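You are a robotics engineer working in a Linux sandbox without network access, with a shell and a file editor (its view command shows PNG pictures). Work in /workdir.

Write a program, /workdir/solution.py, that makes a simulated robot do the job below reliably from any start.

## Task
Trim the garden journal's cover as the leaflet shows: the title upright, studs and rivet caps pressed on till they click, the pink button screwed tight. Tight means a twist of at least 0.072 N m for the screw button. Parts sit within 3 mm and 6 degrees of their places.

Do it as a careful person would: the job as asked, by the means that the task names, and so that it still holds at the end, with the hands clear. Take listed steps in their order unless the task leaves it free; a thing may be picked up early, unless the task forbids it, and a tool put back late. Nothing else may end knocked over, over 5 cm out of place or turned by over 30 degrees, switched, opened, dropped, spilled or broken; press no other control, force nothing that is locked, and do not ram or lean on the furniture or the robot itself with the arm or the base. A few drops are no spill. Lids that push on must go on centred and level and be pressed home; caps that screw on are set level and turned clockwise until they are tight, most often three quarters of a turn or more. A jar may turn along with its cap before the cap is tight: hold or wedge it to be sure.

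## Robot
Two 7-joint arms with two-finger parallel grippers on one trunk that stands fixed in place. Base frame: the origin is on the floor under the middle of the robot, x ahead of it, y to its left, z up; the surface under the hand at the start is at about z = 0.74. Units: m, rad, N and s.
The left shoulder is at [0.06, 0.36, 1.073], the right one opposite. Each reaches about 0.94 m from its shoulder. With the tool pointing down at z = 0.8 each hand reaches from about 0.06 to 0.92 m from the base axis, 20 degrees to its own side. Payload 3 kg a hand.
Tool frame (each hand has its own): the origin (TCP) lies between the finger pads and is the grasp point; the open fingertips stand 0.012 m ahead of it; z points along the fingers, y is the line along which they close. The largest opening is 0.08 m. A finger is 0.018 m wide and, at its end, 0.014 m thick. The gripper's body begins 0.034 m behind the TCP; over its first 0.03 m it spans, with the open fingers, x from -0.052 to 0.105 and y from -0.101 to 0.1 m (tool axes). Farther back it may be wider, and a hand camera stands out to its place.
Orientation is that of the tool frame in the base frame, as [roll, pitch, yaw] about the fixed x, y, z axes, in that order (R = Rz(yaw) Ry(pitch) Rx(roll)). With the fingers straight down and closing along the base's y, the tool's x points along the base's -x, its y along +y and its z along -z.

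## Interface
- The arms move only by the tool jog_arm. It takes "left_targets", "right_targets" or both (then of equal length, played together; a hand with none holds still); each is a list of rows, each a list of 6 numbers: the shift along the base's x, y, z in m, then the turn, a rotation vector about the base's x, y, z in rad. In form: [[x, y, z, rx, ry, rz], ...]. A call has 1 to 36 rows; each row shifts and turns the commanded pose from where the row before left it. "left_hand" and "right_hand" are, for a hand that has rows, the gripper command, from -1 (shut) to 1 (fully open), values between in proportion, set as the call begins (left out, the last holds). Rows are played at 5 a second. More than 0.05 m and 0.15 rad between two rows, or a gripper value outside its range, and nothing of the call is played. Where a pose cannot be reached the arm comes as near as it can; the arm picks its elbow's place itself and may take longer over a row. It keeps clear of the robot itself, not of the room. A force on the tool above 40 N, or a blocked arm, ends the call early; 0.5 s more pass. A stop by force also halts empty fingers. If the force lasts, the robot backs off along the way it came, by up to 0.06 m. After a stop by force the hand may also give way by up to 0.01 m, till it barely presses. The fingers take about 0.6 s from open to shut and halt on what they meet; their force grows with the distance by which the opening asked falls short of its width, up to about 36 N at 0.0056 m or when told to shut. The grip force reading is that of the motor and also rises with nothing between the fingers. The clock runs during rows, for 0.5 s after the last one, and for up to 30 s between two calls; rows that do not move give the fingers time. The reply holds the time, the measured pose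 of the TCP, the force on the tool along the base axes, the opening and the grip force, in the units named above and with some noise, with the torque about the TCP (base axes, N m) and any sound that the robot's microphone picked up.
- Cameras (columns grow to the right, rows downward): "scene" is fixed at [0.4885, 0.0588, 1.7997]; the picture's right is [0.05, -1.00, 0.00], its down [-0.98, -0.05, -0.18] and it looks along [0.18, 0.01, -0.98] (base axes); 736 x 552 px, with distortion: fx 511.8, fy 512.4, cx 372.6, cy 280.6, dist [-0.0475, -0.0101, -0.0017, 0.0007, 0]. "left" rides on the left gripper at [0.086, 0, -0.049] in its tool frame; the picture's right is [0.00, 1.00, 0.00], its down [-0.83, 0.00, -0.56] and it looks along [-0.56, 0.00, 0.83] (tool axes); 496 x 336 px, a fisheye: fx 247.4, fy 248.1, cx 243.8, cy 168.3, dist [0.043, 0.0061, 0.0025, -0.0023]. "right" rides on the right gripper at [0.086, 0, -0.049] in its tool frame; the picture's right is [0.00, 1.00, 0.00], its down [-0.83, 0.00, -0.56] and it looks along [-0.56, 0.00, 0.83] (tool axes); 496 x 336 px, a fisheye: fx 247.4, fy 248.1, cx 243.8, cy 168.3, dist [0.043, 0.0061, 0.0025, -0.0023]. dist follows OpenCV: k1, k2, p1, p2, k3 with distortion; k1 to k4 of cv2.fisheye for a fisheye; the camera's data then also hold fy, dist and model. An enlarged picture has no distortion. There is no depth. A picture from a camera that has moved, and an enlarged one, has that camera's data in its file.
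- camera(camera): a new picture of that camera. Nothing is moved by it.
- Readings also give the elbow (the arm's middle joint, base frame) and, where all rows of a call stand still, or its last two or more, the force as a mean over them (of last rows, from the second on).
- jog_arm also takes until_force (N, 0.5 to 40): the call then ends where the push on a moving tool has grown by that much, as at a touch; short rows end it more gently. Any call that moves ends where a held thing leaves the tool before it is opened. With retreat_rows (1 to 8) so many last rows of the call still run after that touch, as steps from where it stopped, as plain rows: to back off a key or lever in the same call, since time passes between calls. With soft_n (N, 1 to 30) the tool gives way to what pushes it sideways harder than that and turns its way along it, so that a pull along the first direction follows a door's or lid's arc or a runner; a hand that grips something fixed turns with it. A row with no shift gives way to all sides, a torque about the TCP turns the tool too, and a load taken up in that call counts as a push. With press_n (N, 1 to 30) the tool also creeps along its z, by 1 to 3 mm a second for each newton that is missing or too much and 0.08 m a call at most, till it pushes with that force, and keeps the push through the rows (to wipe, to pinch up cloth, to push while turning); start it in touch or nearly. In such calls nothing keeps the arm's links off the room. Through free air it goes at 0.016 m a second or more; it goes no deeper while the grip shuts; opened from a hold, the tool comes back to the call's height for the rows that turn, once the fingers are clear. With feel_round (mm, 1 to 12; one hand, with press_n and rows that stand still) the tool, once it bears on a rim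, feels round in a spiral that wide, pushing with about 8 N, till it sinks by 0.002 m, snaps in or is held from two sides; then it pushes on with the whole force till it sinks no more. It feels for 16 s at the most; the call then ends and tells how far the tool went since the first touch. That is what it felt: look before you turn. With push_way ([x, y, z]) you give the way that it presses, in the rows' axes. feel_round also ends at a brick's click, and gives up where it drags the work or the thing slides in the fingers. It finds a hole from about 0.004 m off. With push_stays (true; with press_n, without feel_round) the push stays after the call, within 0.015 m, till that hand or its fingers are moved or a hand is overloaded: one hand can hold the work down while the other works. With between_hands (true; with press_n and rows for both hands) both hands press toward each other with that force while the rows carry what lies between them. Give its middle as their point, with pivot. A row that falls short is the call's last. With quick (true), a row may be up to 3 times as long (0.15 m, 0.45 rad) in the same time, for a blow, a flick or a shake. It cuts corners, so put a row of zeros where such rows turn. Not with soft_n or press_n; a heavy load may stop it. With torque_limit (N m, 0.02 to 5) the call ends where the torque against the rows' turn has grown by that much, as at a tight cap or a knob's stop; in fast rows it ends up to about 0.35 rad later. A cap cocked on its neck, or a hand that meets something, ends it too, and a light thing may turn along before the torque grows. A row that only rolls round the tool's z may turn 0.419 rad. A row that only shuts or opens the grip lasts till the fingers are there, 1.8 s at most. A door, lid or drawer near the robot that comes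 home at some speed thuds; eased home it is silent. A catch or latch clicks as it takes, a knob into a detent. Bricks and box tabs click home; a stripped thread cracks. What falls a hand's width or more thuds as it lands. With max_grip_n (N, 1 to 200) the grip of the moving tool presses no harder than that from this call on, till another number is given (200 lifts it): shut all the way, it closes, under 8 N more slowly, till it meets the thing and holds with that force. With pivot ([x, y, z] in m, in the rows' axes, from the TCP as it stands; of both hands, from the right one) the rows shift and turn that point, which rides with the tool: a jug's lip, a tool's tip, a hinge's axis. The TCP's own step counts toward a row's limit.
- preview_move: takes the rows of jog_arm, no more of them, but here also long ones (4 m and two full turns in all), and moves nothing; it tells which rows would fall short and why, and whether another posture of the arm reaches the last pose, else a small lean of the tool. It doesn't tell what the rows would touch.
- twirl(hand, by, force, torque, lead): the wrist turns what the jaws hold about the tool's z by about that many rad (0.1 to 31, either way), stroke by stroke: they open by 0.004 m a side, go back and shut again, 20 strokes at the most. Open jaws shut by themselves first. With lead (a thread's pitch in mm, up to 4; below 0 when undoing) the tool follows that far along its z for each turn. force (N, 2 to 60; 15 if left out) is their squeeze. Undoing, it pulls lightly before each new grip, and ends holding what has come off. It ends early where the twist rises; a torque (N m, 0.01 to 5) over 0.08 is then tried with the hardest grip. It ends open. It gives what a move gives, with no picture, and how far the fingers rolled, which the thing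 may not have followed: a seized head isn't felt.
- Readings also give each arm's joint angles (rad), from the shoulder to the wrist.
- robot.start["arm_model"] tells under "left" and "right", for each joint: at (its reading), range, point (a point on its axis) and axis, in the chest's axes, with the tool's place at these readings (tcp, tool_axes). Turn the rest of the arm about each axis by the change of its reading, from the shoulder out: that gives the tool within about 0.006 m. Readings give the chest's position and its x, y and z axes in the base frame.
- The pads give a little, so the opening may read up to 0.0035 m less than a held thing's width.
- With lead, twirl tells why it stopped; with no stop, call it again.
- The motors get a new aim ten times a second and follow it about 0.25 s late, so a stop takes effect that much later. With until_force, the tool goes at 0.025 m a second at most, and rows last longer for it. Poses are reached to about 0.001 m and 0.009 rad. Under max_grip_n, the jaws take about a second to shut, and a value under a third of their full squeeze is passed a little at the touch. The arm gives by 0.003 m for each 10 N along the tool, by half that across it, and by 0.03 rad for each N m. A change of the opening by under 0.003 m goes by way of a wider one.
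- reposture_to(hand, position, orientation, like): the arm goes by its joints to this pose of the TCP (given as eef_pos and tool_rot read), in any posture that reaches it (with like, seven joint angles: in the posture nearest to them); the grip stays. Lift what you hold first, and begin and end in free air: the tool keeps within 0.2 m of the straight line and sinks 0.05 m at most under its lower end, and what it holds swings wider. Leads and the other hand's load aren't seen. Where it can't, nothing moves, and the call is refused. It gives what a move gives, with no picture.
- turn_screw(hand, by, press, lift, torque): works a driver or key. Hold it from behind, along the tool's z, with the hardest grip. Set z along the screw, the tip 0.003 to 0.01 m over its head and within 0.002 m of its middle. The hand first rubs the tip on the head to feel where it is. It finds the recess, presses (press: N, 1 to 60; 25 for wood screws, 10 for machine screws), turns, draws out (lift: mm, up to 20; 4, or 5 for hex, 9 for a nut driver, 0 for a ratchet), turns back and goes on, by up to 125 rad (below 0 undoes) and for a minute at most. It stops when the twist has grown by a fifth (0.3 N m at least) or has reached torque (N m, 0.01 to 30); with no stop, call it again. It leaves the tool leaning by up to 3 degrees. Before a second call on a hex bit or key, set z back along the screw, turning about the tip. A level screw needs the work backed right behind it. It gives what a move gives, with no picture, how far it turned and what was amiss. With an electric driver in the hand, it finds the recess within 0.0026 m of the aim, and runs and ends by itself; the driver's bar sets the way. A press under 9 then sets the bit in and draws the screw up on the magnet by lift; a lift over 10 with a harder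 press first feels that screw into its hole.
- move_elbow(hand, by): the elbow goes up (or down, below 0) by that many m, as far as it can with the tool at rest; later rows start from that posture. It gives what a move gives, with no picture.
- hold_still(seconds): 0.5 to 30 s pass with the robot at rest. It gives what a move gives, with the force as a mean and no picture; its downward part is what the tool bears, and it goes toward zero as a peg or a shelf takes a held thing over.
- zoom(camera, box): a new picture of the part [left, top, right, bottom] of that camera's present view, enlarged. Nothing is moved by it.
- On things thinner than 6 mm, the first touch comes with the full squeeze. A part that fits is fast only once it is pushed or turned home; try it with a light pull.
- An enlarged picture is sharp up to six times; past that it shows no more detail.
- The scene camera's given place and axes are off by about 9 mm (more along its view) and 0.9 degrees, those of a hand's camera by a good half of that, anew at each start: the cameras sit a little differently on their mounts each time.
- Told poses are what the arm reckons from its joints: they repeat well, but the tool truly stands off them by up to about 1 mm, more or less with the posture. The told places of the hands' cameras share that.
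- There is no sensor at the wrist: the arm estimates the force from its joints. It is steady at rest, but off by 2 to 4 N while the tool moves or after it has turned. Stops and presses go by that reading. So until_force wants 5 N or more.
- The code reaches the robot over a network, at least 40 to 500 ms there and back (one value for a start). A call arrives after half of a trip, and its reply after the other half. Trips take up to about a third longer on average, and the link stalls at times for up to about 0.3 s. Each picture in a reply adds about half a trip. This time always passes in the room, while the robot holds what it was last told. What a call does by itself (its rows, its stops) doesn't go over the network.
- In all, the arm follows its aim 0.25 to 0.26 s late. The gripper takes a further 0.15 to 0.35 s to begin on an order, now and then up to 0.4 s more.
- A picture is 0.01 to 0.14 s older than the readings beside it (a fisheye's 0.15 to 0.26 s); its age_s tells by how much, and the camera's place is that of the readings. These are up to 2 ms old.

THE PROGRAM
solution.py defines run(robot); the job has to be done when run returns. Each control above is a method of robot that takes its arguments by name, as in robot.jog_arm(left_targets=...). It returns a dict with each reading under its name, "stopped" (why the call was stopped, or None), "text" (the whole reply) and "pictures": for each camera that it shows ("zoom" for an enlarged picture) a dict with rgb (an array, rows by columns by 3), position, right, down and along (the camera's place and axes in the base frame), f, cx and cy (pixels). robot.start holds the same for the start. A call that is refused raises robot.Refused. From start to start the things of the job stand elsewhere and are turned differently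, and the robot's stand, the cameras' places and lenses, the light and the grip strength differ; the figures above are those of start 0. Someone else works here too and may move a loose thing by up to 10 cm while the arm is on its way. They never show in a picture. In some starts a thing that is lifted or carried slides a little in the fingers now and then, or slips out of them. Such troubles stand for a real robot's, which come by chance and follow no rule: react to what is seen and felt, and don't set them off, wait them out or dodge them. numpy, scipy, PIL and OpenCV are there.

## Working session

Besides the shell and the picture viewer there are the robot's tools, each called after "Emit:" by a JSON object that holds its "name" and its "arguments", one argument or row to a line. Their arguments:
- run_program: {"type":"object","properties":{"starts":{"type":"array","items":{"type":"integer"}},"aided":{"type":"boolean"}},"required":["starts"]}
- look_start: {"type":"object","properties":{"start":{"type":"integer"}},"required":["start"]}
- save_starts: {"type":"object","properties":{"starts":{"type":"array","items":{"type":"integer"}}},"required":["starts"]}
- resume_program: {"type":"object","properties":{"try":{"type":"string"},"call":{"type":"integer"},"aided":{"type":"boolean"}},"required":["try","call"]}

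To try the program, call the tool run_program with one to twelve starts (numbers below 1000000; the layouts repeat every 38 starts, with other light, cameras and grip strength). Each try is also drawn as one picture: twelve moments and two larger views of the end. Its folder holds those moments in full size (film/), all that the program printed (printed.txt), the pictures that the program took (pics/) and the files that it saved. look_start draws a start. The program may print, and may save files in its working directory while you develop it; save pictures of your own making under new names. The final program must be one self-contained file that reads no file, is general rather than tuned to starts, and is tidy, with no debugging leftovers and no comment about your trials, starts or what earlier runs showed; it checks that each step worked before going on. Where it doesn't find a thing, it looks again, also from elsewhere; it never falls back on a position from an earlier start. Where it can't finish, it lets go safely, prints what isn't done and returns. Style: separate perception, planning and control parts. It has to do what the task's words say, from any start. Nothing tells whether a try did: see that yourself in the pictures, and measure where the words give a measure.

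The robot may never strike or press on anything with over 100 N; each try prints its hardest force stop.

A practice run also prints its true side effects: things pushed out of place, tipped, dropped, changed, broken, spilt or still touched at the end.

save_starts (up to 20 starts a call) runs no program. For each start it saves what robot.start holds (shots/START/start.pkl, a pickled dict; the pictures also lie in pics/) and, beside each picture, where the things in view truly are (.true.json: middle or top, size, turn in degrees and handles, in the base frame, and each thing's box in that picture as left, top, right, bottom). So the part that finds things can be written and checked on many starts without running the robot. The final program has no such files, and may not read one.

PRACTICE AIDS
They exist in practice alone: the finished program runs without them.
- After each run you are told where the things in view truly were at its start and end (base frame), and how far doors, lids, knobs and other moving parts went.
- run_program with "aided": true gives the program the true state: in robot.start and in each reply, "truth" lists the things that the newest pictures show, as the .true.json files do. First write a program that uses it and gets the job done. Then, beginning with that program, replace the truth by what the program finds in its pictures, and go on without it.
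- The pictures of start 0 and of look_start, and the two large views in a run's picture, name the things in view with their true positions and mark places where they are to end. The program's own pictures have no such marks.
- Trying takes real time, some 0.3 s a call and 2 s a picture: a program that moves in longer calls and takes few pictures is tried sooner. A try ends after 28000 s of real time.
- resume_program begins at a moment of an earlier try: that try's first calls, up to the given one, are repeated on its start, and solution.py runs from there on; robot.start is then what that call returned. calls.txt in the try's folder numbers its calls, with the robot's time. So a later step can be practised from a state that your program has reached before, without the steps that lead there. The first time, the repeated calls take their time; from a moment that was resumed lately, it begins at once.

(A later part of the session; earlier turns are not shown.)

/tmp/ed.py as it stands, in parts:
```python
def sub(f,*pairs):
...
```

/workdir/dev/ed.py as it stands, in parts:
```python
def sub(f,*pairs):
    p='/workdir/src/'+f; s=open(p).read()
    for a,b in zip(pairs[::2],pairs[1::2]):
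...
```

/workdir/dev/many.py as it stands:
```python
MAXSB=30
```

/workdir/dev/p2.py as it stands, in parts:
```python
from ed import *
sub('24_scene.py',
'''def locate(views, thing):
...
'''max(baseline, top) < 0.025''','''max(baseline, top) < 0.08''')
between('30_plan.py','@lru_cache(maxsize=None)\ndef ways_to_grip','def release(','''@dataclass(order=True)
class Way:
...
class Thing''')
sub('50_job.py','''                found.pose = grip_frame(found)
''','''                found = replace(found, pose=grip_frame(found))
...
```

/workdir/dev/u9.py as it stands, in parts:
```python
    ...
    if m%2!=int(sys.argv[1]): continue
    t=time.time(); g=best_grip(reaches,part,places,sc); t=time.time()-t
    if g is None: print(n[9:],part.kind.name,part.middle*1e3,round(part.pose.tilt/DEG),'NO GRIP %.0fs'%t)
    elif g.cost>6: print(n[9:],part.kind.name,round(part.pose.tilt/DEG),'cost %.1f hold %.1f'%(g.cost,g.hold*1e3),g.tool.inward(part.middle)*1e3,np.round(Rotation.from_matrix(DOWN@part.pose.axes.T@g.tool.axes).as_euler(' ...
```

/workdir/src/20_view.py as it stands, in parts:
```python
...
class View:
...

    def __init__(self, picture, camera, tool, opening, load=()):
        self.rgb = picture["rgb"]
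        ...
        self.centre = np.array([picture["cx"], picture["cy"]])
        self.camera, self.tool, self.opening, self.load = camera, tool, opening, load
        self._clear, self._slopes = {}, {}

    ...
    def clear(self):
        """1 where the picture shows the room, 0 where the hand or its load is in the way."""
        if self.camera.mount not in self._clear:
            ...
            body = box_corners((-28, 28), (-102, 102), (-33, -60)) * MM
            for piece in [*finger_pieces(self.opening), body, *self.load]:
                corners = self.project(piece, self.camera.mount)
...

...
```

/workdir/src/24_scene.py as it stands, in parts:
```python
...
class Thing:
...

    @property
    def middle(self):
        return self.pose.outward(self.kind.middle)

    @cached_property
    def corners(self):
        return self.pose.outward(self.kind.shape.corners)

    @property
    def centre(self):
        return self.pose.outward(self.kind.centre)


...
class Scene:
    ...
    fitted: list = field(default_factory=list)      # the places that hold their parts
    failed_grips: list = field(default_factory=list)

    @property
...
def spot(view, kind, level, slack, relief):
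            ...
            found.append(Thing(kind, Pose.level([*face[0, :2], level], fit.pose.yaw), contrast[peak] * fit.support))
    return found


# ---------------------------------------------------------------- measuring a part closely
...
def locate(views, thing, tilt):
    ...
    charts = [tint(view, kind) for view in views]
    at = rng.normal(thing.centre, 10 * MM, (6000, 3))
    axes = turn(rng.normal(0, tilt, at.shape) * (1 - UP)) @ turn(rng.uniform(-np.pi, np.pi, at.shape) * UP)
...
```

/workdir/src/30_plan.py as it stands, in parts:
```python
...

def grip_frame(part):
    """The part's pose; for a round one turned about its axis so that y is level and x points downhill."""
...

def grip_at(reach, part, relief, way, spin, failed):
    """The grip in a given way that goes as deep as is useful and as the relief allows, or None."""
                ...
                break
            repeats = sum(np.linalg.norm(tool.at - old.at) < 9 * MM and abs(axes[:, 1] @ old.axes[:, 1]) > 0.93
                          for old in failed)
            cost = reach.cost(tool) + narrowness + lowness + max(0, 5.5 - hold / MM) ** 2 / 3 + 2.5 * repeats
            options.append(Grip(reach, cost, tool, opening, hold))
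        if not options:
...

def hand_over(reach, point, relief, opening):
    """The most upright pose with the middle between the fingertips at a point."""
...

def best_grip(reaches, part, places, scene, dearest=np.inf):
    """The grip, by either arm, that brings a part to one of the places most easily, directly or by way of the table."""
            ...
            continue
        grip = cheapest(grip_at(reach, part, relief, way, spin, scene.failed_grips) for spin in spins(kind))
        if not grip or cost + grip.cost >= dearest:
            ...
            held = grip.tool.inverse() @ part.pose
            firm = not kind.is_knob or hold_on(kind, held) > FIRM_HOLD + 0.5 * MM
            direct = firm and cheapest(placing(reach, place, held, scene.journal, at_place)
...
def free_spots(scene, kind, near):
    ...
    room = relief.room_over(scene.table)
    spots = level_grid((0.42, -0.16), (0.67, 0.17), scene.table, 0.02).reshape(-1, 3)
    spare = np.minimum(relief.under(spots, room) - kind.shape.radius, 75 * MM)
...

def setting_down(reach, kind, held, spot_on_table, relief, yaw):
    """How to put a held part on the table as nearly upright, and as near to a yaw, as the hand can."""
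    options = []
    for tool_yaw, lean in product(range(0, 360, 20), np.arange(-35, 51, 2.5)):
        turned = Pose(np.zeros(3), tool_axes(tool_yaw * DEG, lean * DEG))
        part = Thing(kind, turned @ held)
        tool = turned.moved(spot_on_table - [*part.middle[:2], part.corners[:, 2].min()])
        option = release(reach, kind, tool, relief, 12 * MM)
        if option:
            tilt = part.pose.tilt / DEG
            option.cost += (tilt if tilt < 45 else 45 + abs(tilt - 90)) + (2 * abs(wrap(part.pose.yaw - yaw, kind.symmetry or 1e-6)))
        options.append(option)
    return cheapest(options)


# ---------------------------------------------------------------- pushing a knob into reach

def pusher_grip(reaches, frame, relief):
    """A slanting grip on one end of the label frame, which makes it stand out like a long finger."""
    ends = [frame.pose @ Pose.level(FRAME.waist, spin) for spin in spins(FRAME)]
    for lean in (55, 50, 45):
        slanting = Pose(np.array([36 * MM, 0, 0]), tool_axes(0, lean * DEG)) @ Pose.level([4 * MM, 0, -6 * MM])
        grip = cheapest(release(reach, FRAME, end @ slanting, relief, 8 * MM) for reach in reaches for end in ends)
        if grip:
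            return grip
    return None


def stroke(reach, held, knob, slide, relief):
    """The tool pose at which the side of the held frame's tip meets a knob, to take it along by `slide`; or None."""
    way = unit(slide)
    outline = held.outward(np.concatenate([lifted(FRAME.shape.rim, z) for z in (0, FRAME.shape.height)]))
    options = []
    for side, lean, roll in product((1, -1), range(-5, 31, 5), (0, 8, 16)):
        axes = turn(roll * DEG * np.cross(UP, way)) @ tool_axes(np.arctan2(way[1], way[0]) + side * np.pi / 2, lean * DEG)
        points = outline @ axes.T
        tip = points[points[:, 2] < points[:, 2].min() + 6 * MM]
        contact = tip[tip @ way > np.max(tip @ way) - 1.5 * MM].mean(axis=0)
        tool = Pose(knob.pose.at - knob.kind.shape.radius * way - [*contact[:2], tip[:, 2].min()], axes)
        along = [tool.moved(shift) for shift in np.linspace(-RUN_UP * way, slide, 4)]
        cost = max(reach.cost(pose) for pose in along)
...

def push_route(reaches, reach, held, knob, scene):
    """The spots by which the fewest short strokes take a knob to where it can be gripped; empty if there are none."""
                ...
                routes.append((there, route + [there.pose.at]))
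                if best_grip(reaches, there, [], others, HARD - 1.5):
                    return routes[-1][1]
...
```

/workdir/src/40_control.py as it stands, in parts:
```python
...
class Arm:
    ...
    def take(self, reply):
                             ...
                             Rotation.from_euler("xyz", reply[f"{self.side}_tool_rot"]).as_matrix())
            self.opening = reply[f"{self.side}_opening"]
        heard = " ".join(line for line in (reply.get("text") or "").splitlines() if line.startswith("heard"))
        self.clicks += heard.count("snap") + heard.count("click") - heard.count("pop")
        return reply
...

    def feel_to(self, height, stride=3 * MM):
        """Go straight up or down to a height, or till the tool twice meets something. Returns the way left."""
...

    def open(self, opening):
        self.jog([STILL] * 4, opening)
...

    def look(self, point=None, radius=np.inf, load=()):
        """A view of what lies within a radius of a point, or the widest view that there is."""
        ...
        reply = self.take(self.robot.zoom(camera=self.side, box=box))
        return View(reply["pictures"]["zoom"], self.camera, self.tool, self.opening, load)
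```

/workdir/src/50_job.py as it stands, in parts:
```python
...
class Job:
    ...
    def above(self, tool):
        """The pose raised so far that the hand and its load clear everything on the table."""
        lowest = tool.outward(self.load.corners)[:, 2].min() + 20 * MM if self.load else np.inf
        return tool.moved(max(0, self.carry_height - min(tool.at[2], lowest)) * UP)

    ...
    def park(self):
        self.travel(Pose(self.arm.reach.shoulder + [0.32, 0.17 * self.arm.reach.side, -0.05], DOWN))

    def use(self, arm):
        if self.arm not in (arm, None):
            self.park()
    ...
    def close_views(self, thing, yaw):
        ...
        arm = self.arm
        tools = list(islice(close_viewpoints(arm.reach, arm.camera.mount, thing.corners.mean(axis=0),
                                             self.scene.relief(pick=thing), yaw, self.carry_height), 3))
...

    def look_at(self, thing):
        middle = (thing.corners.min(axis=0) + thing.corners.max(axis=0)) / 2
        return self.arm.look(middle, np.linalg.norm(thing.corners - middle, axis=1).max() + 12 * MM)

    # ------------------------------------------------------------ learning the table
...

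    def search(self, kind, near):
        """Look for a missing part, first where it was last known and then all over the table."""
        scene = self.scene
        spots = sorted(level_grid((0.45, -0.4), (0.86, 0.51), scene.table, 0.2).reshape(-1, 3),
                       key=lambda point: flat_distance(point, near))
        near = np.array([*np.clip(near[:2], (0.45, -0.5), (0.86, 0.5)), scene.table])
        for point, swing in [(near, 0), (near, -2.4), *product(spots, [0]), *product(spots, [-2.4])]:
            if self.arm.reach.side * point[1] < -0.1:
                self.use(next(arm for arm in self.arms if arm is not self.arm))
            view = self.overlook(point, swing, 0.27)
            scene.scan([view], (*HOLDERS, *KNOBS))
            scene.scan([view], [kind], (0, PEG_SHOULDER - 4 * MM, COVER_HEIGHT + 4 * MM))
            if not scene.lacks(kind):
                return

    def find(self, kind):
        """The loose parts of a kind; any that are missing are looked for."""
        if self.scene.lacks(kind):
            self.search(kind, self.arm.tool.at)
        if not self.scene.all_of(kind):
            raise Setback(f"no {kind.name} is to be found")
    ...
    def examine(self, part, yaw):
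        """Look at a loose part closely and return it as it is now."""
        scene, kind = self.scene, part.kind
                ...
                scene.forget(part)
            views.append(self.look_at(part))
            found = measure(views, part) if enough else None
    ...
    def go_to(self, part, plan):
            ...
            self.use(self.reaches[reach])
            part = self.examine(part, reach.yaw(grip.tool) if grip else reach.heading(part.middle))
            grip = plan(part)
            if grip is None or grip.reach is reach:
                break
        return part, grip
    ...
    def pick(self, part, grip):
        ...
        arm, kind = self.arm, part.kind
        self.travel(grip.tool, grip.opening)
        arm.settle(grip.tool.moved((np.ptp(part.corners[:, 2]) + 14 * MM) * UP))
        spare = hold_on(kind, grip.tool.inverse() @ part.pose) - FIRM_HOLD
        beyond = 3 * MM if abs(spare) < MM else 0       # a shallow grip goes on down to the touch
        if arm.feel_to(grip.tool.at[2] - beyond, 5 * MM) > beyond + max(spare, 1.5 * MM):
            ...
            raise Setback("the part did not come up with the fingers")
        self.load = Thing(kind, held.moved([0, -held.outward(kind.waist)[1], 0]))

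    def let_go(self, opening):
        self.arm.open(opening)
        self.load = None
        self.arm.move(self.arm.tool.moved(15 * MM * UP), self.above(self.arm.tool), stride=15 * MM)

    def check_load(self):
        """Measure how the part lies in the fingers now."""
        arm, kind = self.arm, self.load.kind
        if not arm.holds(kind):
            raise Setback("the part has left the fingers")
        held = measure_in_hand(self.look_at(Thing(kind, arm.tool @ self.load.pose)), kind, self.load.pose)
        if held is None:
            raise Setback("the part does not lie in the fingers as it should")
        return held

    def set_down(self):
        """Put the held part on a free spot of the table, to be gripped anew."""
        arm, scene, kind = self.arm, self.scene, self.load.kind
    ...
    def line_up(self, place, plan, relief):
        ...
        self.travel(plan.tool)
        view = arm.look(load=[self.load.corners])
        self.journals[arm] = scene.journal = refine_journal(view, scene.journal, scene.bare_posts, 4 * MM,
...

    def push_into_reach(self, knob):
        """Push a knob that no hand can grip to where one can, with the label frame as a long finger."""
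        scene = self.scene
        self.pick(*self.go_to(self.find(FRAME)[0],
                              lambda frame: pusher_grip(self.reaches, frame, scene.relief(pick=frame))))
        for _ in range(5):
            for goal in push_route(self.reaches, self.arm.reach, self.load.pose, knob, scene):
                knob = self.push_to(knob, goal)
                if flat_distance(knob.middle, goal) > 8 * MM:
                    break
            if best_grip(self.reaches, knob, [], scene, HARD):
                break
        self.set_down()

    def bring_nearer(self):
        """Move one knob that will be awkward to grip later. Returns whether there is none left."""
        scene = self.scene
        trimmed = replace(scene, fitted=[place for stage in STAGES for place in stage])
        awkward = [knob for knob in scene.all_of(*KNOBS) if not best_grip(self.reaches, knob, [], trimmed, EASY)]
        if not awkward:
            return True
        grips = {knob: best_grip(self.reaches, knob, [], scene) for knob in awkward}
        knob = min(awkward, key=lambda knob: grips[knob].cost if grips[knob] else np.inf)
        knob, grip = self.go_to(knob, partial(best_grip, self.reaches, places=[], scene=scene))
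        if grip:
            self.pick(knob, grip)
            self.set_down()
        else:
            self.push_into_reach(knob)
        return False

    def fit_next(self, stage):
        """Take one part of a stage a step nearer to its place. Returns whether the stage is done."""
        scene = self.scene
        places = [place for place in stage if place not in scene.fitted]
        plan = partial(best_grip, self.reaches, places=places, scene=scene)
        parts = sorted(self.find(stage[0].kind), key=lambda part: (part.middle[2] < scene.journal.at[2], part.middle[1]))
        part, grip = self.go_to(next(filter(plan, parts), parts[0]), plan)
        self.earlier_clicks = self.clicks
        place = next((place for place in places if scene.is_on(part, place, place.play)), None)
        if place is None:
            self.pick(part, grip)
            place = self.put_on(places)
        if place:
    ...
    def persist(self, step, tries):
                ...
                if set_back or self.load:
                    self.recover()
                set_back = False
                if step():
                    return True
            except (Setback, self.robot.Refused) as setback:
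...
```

```bash
cd /workdir/dev && cat > p3.py <<'EOF'
from ed import *
between('30_plan.py','def hand_over(','def best_grip(','''def hand_over(reach, point, relief, opening, slide=np.zeros(3)):
    """The most upright pose with the middle between the fingertips at a point, and with room to slide from there."""
    options = []
    for yaw, lean in product(range(0, 360, 10), range(0, 21, 4)):
        axes = tool_axes(yaw * DEG, lean * DEG)
        tool = Pose(point - FINGERTIP * axes[:, 2], axes)
        along = [tool.moved(share * slide) for share in ((0, 0.5, 1) if slide.any() else (0,))]
        if all(reach.cost(pose) < np.inf and headroom(pose, relief, opening) > MM for pose in along):
            options.append(Grip(reach, reach.cost(tool) + lean, tool, opening))
    return cheapest(options)


''')
sub('30_plan.py','''            repeats = sum(np.linalg.norm(tool.at - old.at) < 9 * MM and abs(axes[:, 1] @ old.axes[:, 1]) > 0.93
                          for old in failed)
            cost = reach.cost(tool) + narrowness + lowness + max(0, 5.5 - hold / MM) ** 2 / 3 + 2.5 * repeats
''','''            cost = reach.cost(tool) + narrowness + lowness + max(0, 5.5 - hold / MM) ** 2 / 3 + distrust(tool, tried)
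''','way, spin, failed):','way, spin, tried):','scene.failed_grips','scene.tried',
'''def grip_frame(part):''','''def distrust(tool, tried):
    """The cost of setting the fingers where they have been tried before."""
    return 2.5 * sum(np.linalg.norm(tool.at - old.at) < 9 * MM and abs(tool.axes[:, 1] @ old.axes[:, 1]) > 0.93
                     for old in tried)


def grip_frame(part):''',
'''            firm = not kind.is_knob or hold_on(kind, held) > FIRM_HOLD + 0.5 * MM''','''            firm = not kind.is_knob or grip.hold > FIRM_HOLD + 0.5 * MM''',
'''level_grid((0.42, -0.16), (0.67, 0.17)''','''level_grid((0.46, -0.16), (0.69, 0.17)''')
sub('24_scene.py','''    failed_grips: list = field(default_factory=list)
''','''    tried: list = field(default_factory=list)       # tool poses of failed grips and of drags
''')
between('30_plan.py','def setting_down(','def push_route(','''def setting_down(reach, kind, held, spot_on_table, relief, yaw):
    """How to put a held part on the table as nearly upright, and as near to a yaw, as the hand can."""
    options = []
    for tool_yaw, lean in product(range(0, 360, 20), np.arange(-60, 61, 2.5)):
        turned = Pose(np.zeros(3), tool_axes(tool_yaw * DEG, lean * DEG))
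        part = Thing(kind, turned @ held)
        tool = turned.moved(spot_on_table - [*part.centre[:2], part.corners[:, 2].min()])
        option = release(reach, kind, tool, relief, 12 * MM)
        if option:
            tilt = part.pose.tilt / DEG
            option.cost += 45 + abs(tilt - 90) if kind.is_knob and tilt > 45 else tilt      # or else on its side
            option.cost += 2 * abs(wrap(part.pose.yaw - yaw, kind.symmetry or 1e-6))
        options.append(option)
    return cheapest(options)


# ---------------------------------------------------------------- shifting a part that cannot be gripped

def slides_to_room(part, relief):
    """The shifts by which a part can slide without falling off, those that give it the most room first."""
    outline = part.pose.outward(lifted(walk_round(part.kind.shape.loops[0], 60)[0], 0))
    floor = max(part.corners[:, 2].min(), relief.under(outline).min())
    ceiling = np.maximum(outline[:, 2], relief.under(outline)) + 2 * MM
    room = np.minimum(relief.room_over(floor + 2 * MM), 30 * MM)
    slides = [slide for length in (10, 20, 35, 50) for slide in lifted(circle(length * MM, corners=16), 0)
              if np.mean(np.all(relief.under(np.linspace(outline, outline + slide, 20)) < ceiling, axis=0)) > 0.97
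              and relief.under(part.centre + slide) > floor - 12 * MM]
    downhill = part.pose.axes[:, 2] * (not part.kind.is_knob)
    return sorted(slides, key=lambda slide: -relief.under(outline + slide, room).mean()
                  - 0.3 * slide @ downhill + 0.05 * np.linalg.norm(slide))


def drag(reach, part, scene):
    """Where to set the shut fingers on a part, and the shift by which they draw it into the open; or None."""
    relief, shape = scene.relief(pick=part), part.kind.shape
    face = part.pose.outward(lifted(0.8 * walk_round(shape.loops[0], 12)[0], shape.height))
    if part.kind.is_knob:
        face = lifted([part.middle[:2]], part.corners[:, 2].max())
    elif part.pose.tilt > 55 * DEG:                # it stands on edge, and is pulled over by its top
        face = part.corners[[part.corners[:, 2].argmax()]]
    for slide in slides_to_room(part, relief)[:12]:
        options = [hand_over(reach, point, relief, 0, slide) for point in face]
        best = cheapest(replace(option, cost=option.cost / 10 + 2 * distrust(option.tool, scene.tried)
                                + np.linalg.norm(option.tool.at - part.centre - slide) / (10 * MM))
                        for option in options if option)
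        if best:
            return best.tool, slide
    return None


def pusher_hold(lean):
    """The label frame's pose in a slanting grip on its end, which makes it stand out like a long finger."""
    return (Pose(FRAME.waist + [39 * MM, 0, 0], tool_axes(0, lean * DEG)) @ Pose.level([4 * MM, 0, -6 * MM])).inverse()


def pusher_grip(reach, frame, scene):
    """The most slanting such grip that there is room for."""
    relief = scene.relief(pick=frame)
    ends = [frame.pose @ Pose.level(np.zeros(3), spin) for spin in spins(FRAME)]
    grips = (cheapest(release(reach, FRAME, end @ pusher_hold(lean).inverse(), relief, 8 * MM) for end in ends)
             for lean in (62, 58, 54, 50, 45))
    return next(filter(None, grips), None)


def stroke(reach, held, knob, slide, relief):
    """The tool pose at which the side of the held frame's tip meets a knob, to take it along by `slide`; or None."""
    way, shape = unit(slide), knob.kind.shape
    outline = held.outward(np.concatenate([lifted(FRAME.shape.rim, z) for z in (0, FRAME.shape.height)]))
    foot = np.array([*knob.middle[:2], relief.under(knob.middle)]) - shape.radius * way
    options = []
    for side, lean, roll in product((1, -1), np.arange(-5, 31, 2.5), (0, 8, 16)):
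        yaw = np.arctan2(way[1], way[0]) + side * np.pi / 2
        axes = turn(roll * DEG * np.cross(UP, way)) @ tool_axes(yaw, lean * DEG)
        points = outline @ axes.T
        tip = points[points[:, 2] < points[:, 2].min() + 6 * MM]
        contact = tip[tip @ way > np.max(tip @ way) - 1.5 * MM].mean(axis=0)
        tool = Pose(foot - [*contact[:2], tip[:, 2].min()], axes)
        along = [tool.moved(shift) for shift in np.linspace(-RUN_UP * way, slide, 4)]
        cost = max(reach.cost(along[0]), reach.cost(along[-1]))
        if cost < np.inf:
            swept = np.concatenate([pose.outward(outline) for pose in along])
            rise = max(np.max(relief.under(swept) - swept[:, 2]) + MM,
                       3 * MM - min(headroom(pose, relief, FRAME.width) for pose in along))
            if rise < 0.65 * min(shape.flank, shape.radius):
                options.append(Grip(reach, cost + roll / 16 + rise / MM, tool.moved(rise * UP), FRAME.width))
    return cheapest(options)


''')
sub('40_control.py','''            self.opening = reply[f"{self.side}_opening"]
''','''            self.opening = reply[f"{self.side}_opening"]
            self.joints = reply[f"{self.side}_joint angles"]
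''','''    def feel_to(self''','''    @property
    def twisted(self):
        """Whether the elbow has wandered to the side, which takes the shoulder toward the end of its range."""
        return abs(self.joints[2]) > 0.7

    def untwist(self):
        """Bring the elbow back above the forearm. The tool ends where it is now, but needs free air all round."""
        straight = np.multiply(self.joints, [0, 1, 0, 1, 0, 1, 0])
        self.take(self.robot.reposture_to(hand=self.side, position=self.tool.at.tolist(), like=straight.tolist(),
                                          orientation=Rotation.from_matrix(self.tool.axes).as_euler("xyz").tolist()))

    def feel_to(self''','''    def open(self, opening):''','''    def draw_along(self, slide):
        """Slide slowly while bearing lightly on what lies under the fingertips."""
        count = int(np.linalg.norm(slide) / (1.5 * MM)) + 1
        self.jog([STILL] * 4 + [slide / count] * count, press_n=TOUCH, soft_n=2 * TOUCH, push_way=[0, 0, -1])

    def open(self, opening):''')
sub('50_job.py','''0.17 * self.arm.reach.side, -0.05], DOWN))
''','''0.17 * self.arm.reach.side, -0.05], DOWN))
        if self.arm.twisted:
            self.arm.untwist()
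''','''        middle = (thing.corners.min(axis=0) + thing.corners.max(axis=0)) / 2
        return self.arm.look(middle, np.linalg.norm(thing.corners - middle, axis=1).max() + 12 * MM)
''','''        """A close view of a thing. Where the journal may hide some of a knob, its cover is left out."""
        cover = self.scene.journal.outward(lifted(rectangle(*COVER_SIZE), 0) + COVER_MIDDLE)
        screens = [self.arm.tool.inward(cover)] if thing.kind.is_knob and thing.middle[2] < cover[0, 2] - 0.02 else []
        return self.arm.look(thing.centre, np.linalg.norm(thing.corners - thing.centre, axis=1).max() + margin, screens)
''','def look_at(self, thing):','def look_at(self, thing, margin=12 * MM):',
'thing.corners.mean(axis=0),','thing.centre,',
'''views.append(self.look_at(part))''','''views.append(self.look_at(part, 10 * MM + kind.shape.radius / 3))''',
'''        spare = hold_on(kind, grip.tool.inverse() @ part.pose) - FIRM_HOLD
''','''        spare = grip.hold - FIRM_HOLD
''','''        self.travel(grip.tool, grip.opening)
        arm.settle(grip.tool.moved((np''','''        self.scene.tried.append(grip.tool)
        self.travel(grip.tool, grip.opening)
        arm.settle(grip.tool.moved((np''',
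'''        self.load = Thing(kind, held.moved([0, -held.outward(kind.waist)[1], 0]))
''','''        self.load = Thing(kind, held.moved([0, -held.outward(kind.waist)[1], 0]))
        self.scene.tried.clear()

    def draw_out(self, part):
        """Draw a part that lies too awkwardly to be gripped into the open, under the fingertips."""
        arm = self.arm
        plan = drag(arm.reach, part, self.scene)
        if plan is None:
            raise Setback(f"no hand can get at the {part.kind.name}")
        tool, slide = plan
        self.scene.tried.append(tool)
        self.travel(tool, 0)
        arm.settle(tool.moved((np.ptp(part.corners[:, 2]) + 5 * MM) * UP))
        arm.feel_to(tool.at[2])
        arm.draw_along(slide)
        self.let_go(0)
        self.scene.forget(part)
        self.scene.note(replace(part, pose=part.pose.moved(slide)))
''','''                    self.recover()
''','''                    self.recover()
                if self.arm.twisted:
                    self.park()
''','''        if place is None:
            self.pick(part, grip)
''','''        if place is None and grip is None:
            self.draw_out(part)
        elif place is None:
            self.pick(part, grip)
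''')
between('50_job.py','    def search(self','    def find(self','''    def search(self, kind, near):
        """Look for a missing part, first where it was last known and then all over the table."""
        scene = self.scene
        spots = sorted(level_grid((0.45, -0.4), (0.86, 0.51), scene.table, 0.2).reshape(-1, 3),
                       key=lambda point: flat_distance(point, near))
        near = np.array([*np.clip(near[:2], (0.45, -0.5), (0.86, 0.5)), scene.table])
        views = []
        for point, swing in [(near, 0), (near, -2.4), *product(spots, [0]), *product(spots, [-2.4])]:
            if self.arm.reach.side * point[1] < -0.15:
                self.use(next(arm for arm in self.arms if arm is not self.arm))
            views.append(self.overlook(point, swing, 0.27))
            scene.scan(views[-1:], KNOBS)
            scene.scan(views[-1:], [kind], (0, PEG_SHOULDER - 4 * MM, COVER_HEIGHT + 4 * MM))
            for hunch in scene.hunches(views, kind, near) if len(views) == 2 else ():
                if scene.lacks(kind):
                    self.examine(hunch, self.arm.reach.yaw(self.arm.tool))
            if not scene.lacks(kind):
                return

''')
sub('50_job.py','''and return it as it is now."""''','''and return it as it is now, or None if it is not there."""''',
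'''                return found
        raise Setback(f"the {kind.name} is not where it was seen")
''','''                return found
        return None
''','''reach.heading(part.middle))
''','''reach.heading(part.middle))
            if part is None:
                raise Setback("the part is not where it was seen")
''',"(*HOLDERS, *KNOBS))\n        if self.load","KNOBS)\n        if self.load")
between('50_job.py','    def push_into_reach(self','    def fit_next(self','''    def push_into_reach(self, knob):
        """Push a knob to where it can be gripped, with the label frame as a long finger. False if there is no way."""
        scene, frame = self.scene, self.find(FRAME)[0]
        for reach in sorted(self.reaches, key=lambda reach: flat_distance(reach.shoulder, knob.middle)):
            grip = pusher_grip(reach, frame, scene)
            if push_route(self.reaches, reach, grip.tool.inverse() @ frame.pose if grip else pusher_hold(50), knob, scene):
                break
        else:
            return False
        fetch = partial(pusher_grip, reach) if grip else partial(best_grip, self.reaches)
        self.pick(*self.go_to(frame, partial(fetch, scene=scene)))
        for _ in range(5 if grip else 0):
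            for goal in push_route(self.reaches, reach, self.load.pose, knob, scene):
                knob = self.push_to(knob, goal)
                if flat_distance(knob.middle, goal) > 8 * MM:
                    break
            if best_grip(self.reaches, knob, scene, dearest=HARD):
                break
        self.set_down()
        return True

    def bring_nearer(self):
        """Move one knob that will be awkward to grip later. Returns whether there is none left that can be moved."""
        scene = self.scene
        for kind in KNOBS:
            self.find(kind)
        plan = partial(best_grip, self.reaches, scene=scene)
        trimmed = replace(scene, fitted=[place for stage in STAGES for place in stage])
        grips = {knob: plan(knob) for knob in scene.all_of(*KNOBS) if not plan(knob, scene=trimmed, dearest=EASY)}
        for awkward in sorted(grips, key=lambda knob: grips[knob].cost if grips[knob] else np.inf):
            knob, grip = self.go_to(awkward, plan)
            if grip:
                self.pick(knob, grip)
                self.set_down()
            if grip or self.push_into_reach(knob):
                return False
        return True

''')
sub('30_plan.py','def best_grip(reaches, part, places, scene, dearest=np.inf):','def best_grip(reaches, part, scene, places=(), dearest=np.inf):',
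'best_grip(reaches, there, [], others, HARD - 1.5)','best_grip(reaches, there, others, dearest=HARD - 1.5)')
for f in ('20_view.py','40_control.py','50_job.py'):
    p='/workdir/src/'+f; s=open(p).read()
    s=s.replace('opening, load=())','opening, screens=())').replace('self.opening, self.load = camera, tool, opening, load','self.opening, self.screens = camera, tool, opening, screens').replace('body, *self.load]','body, *self.screens]').replace('radius=np.inf, load=())','radius=np.inf, screens=())').replace('self.opening, load)','self.opening, screens)').replace('look(load=','look(screens=').replace('where the hand or its load is in the way','where the hand or a screen (a solid in the tool frame) is in the way')
    open(p,'w').write(s)
EOF
python3 p3.py && ../build.sh dev/trace.py dev/many.py && sed -i 's/best_grip(reaches,part,places,sc)/best_grip(reaches,part,sc,places)/; s/.NO GRIP %.0fs.%t)/"NO GRIP",(lambda r:r and (r[0].at*1e3,r[1]*1e3))(drag(min(reaches,key=lambda r:flat_distance(r.shoulder,part.middle)),part,sc)))/; s/g.cost>6/g.cost>60/' u9.py && (python3 u9.py 0 > /tmp/a.txt 2>&1 & python3 u9.py 1 > /tmp/b.txt 2>&1; wait; cat /tmp/a.txt /tmp/b.txt | sort -k2,3)
cat > u10.py <<'EOF'
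from rp import *
reaches=[Reach([.06,.36,1.073]),Reach([.06,-.36,1.073])]
def scene(jx,jy,foot):
    line=Pose.level([foot,jy,.74])
    sc=Scene(Pose.level([jx-.01,jy-.004,.782]),[line.outward(box_corners(((top-5*MM)*np.tan(LEAFLET_LEAN),.2),(-.25,.25),(top,))) for top in np.arange(4,271,4)*MM])
    sc.note(Thing(BOARD,Pose.level([.76,max(.31,jy+.22),.74]))); return sc
kind=(BUTTON,CAP)[int(sys.argv[1])]
for jy in (0,.05,.1):
  for y in (-.06,-.02,.02,.045,.09,.14):
    sc=scene(.74,jy,.92); knob=Thing(kind,Pose.level([.885,y,.74])); r=sc.relief()
    if r.under(knob.middle,r.room_over(.74))<kind.shape.radius+.008: continue
    sc.note(knob); t=time.time(); g=best_grip(reaches,knob,sc); out=[]
    if not g:
      for reach,lean in ((reaches[0],62),(reaches[0],58),(reaches[1],50)):
        out.append(len(push_route(reaches,reach,pusher_hold(lean),knob,sc)))
    print(kind.name,jy,y,g and round(g.cost,1),out,'%.0fs'%(time.time()-t),flush=True)
EOF
timeout 450 python3 u10.py 0 > /tmp/a.txt 2>&1 & timeout 450 python3 u10.py 1 > /tmp/b.txt 2>&1; wait; cat /tmp/a.txt /tmp/b.txt
```

```text
8 key charm [708.02 -91.48 761.15] 19 NO GRIP (array([ 690.98, -136.4 ,  761.28]), array([ -0., -50.,   0.]))
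10 label frame [739.43 357.82 757.47] 31 NO GRIP (array([730.29, 344.3 , 764.45]), array([ -7.65, -18.48,   0.  ]))
9 label frame [661.72 341.78 761.39] 48 NO GRIP (array([668.35, 306.76, 783.32]), array([-35.36, -35.36,   0.  ]))
13 lace rosette [652.32 235.3  765.91] 69 NO GRIP (array([654.79, 227.75, 803.79]), array([ 0., 50.,  0.]))
14 lace rosette [659.38 235.04 764.47] 67 NO GRIP (array([654.18, 226.85, 801.46]), array([24.75, 24.75,  0.  ]))
1 rivet cap [558.82 159.07 748.4 ] 0 NO GRIP (array([558.82, 159.07, 765.9 ]), array([-19.13,  46.19,   0.  ]))
9 title card [733.47 132.15 792.28] 43 NO GRIP (array([723.06, 165.48, 797.72]), array([-35.36,  35.36,   0.  ]))
screw button 0 -0.06 None [0, 0, 2] 4s
screw button 0 0.045 None [2, 2, 0] 6s
screw button 0 0.09 6.2 [] 0s
screw button 0 0.14 4.0 [] 0s
screw button 0.05 -0.06 8.5 [] 1s
screw button 0.05 -0.02 None [2, 0, 0] 12s
screw button 0.05 0.09 None [1, 1, 0] 4s
screw button 0.05 0.14 4.2 [] 0s
screw button 0.1 -0.06 6.0 [] 0s
screw button 0.1 -0.02 None [1, 1, 1] 11s
screw button 0.1 0.02 None [2, 2, 0] 19s
screw button 0.1 0.045 None [3, 3, 0] 21s
screw button 0.1 0.14 8.6 [] 1s
rivet cap 0 -0.06 None [0, 0, 2] 3s
rivet cap 0 0.045 None [3, 3, 0] 12s
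rivet cap 0 0.09 8.9 [] 1s
rivet cap 0 0.14 5.5 [] 0s
rivet cap 0.05 -0.06 9.6 [] 1s
rivet cap 0.05 -0.02 None [5, 0, 0] 20s
rivet cap 0.05 0.02 None [5, 5, 0] 31s
rivet cap 0.05 0.09 None [2, 2, 0] 8s
rivet cap 0.05 0.14 5.8 [] 1s
rivet cap 0.1 -0.06 7.4 [] 1s
rivet cap 0.1 -0.02 14.8 [] 2s
rivet cap 0.1 0.02 None [3, 3, 0] 37s
rivet cap 0.1 0.045 None [4, 5, 0] 46s
rivet cap 0.1 0.14 11.2 [] 1s
```

```bash
cd /workdir; wc -l src/*; ls dev; cat build.sh
```

```text
   306 src/10_model.py
   217 src/20_view.py
   156 src/22_journal.py
   374 src/24_scene.py
   419 src/30_plan.py
   119 src/40_control.py
   518 src/50_job.py
  2109 total
base.py
cal.pkl
cal0.pkl
cl.py
drop.py
drops.py
e1.py
e10.py
e11.py
e12.py
e13.py
e2.py
e3.py
e4.py
e5.py
e6.py
e7.py
e8.py
e9.py
ed.py
geo.py
inks.npy
ld.py
many.py
mont.py
p1.py
p2.py
p3.py
replay.py
rp.py
s1.py
s10.py
s2.py
s3.py
s4.py
s5.py
s6.py
s7.py
s8.py
s9.py
sm.py
sol.py
spot.pkl
t1.py
t10.py
t11.py
t2.py
t3.py
t4.py
t5.py
t6.py
t7.py
t8.py
t9.py
trace.py
u1.py
u10.py
u2.py
u3.py
u4.py
u5.py
u6.py
u7.py
u8.py
u9.py
#!/bin/bash
# usage: build.sh [extra dev files]
cd /workdir; cat src/*.py > dev/sol.py; cat src/*.py "$@" > solution.py
```

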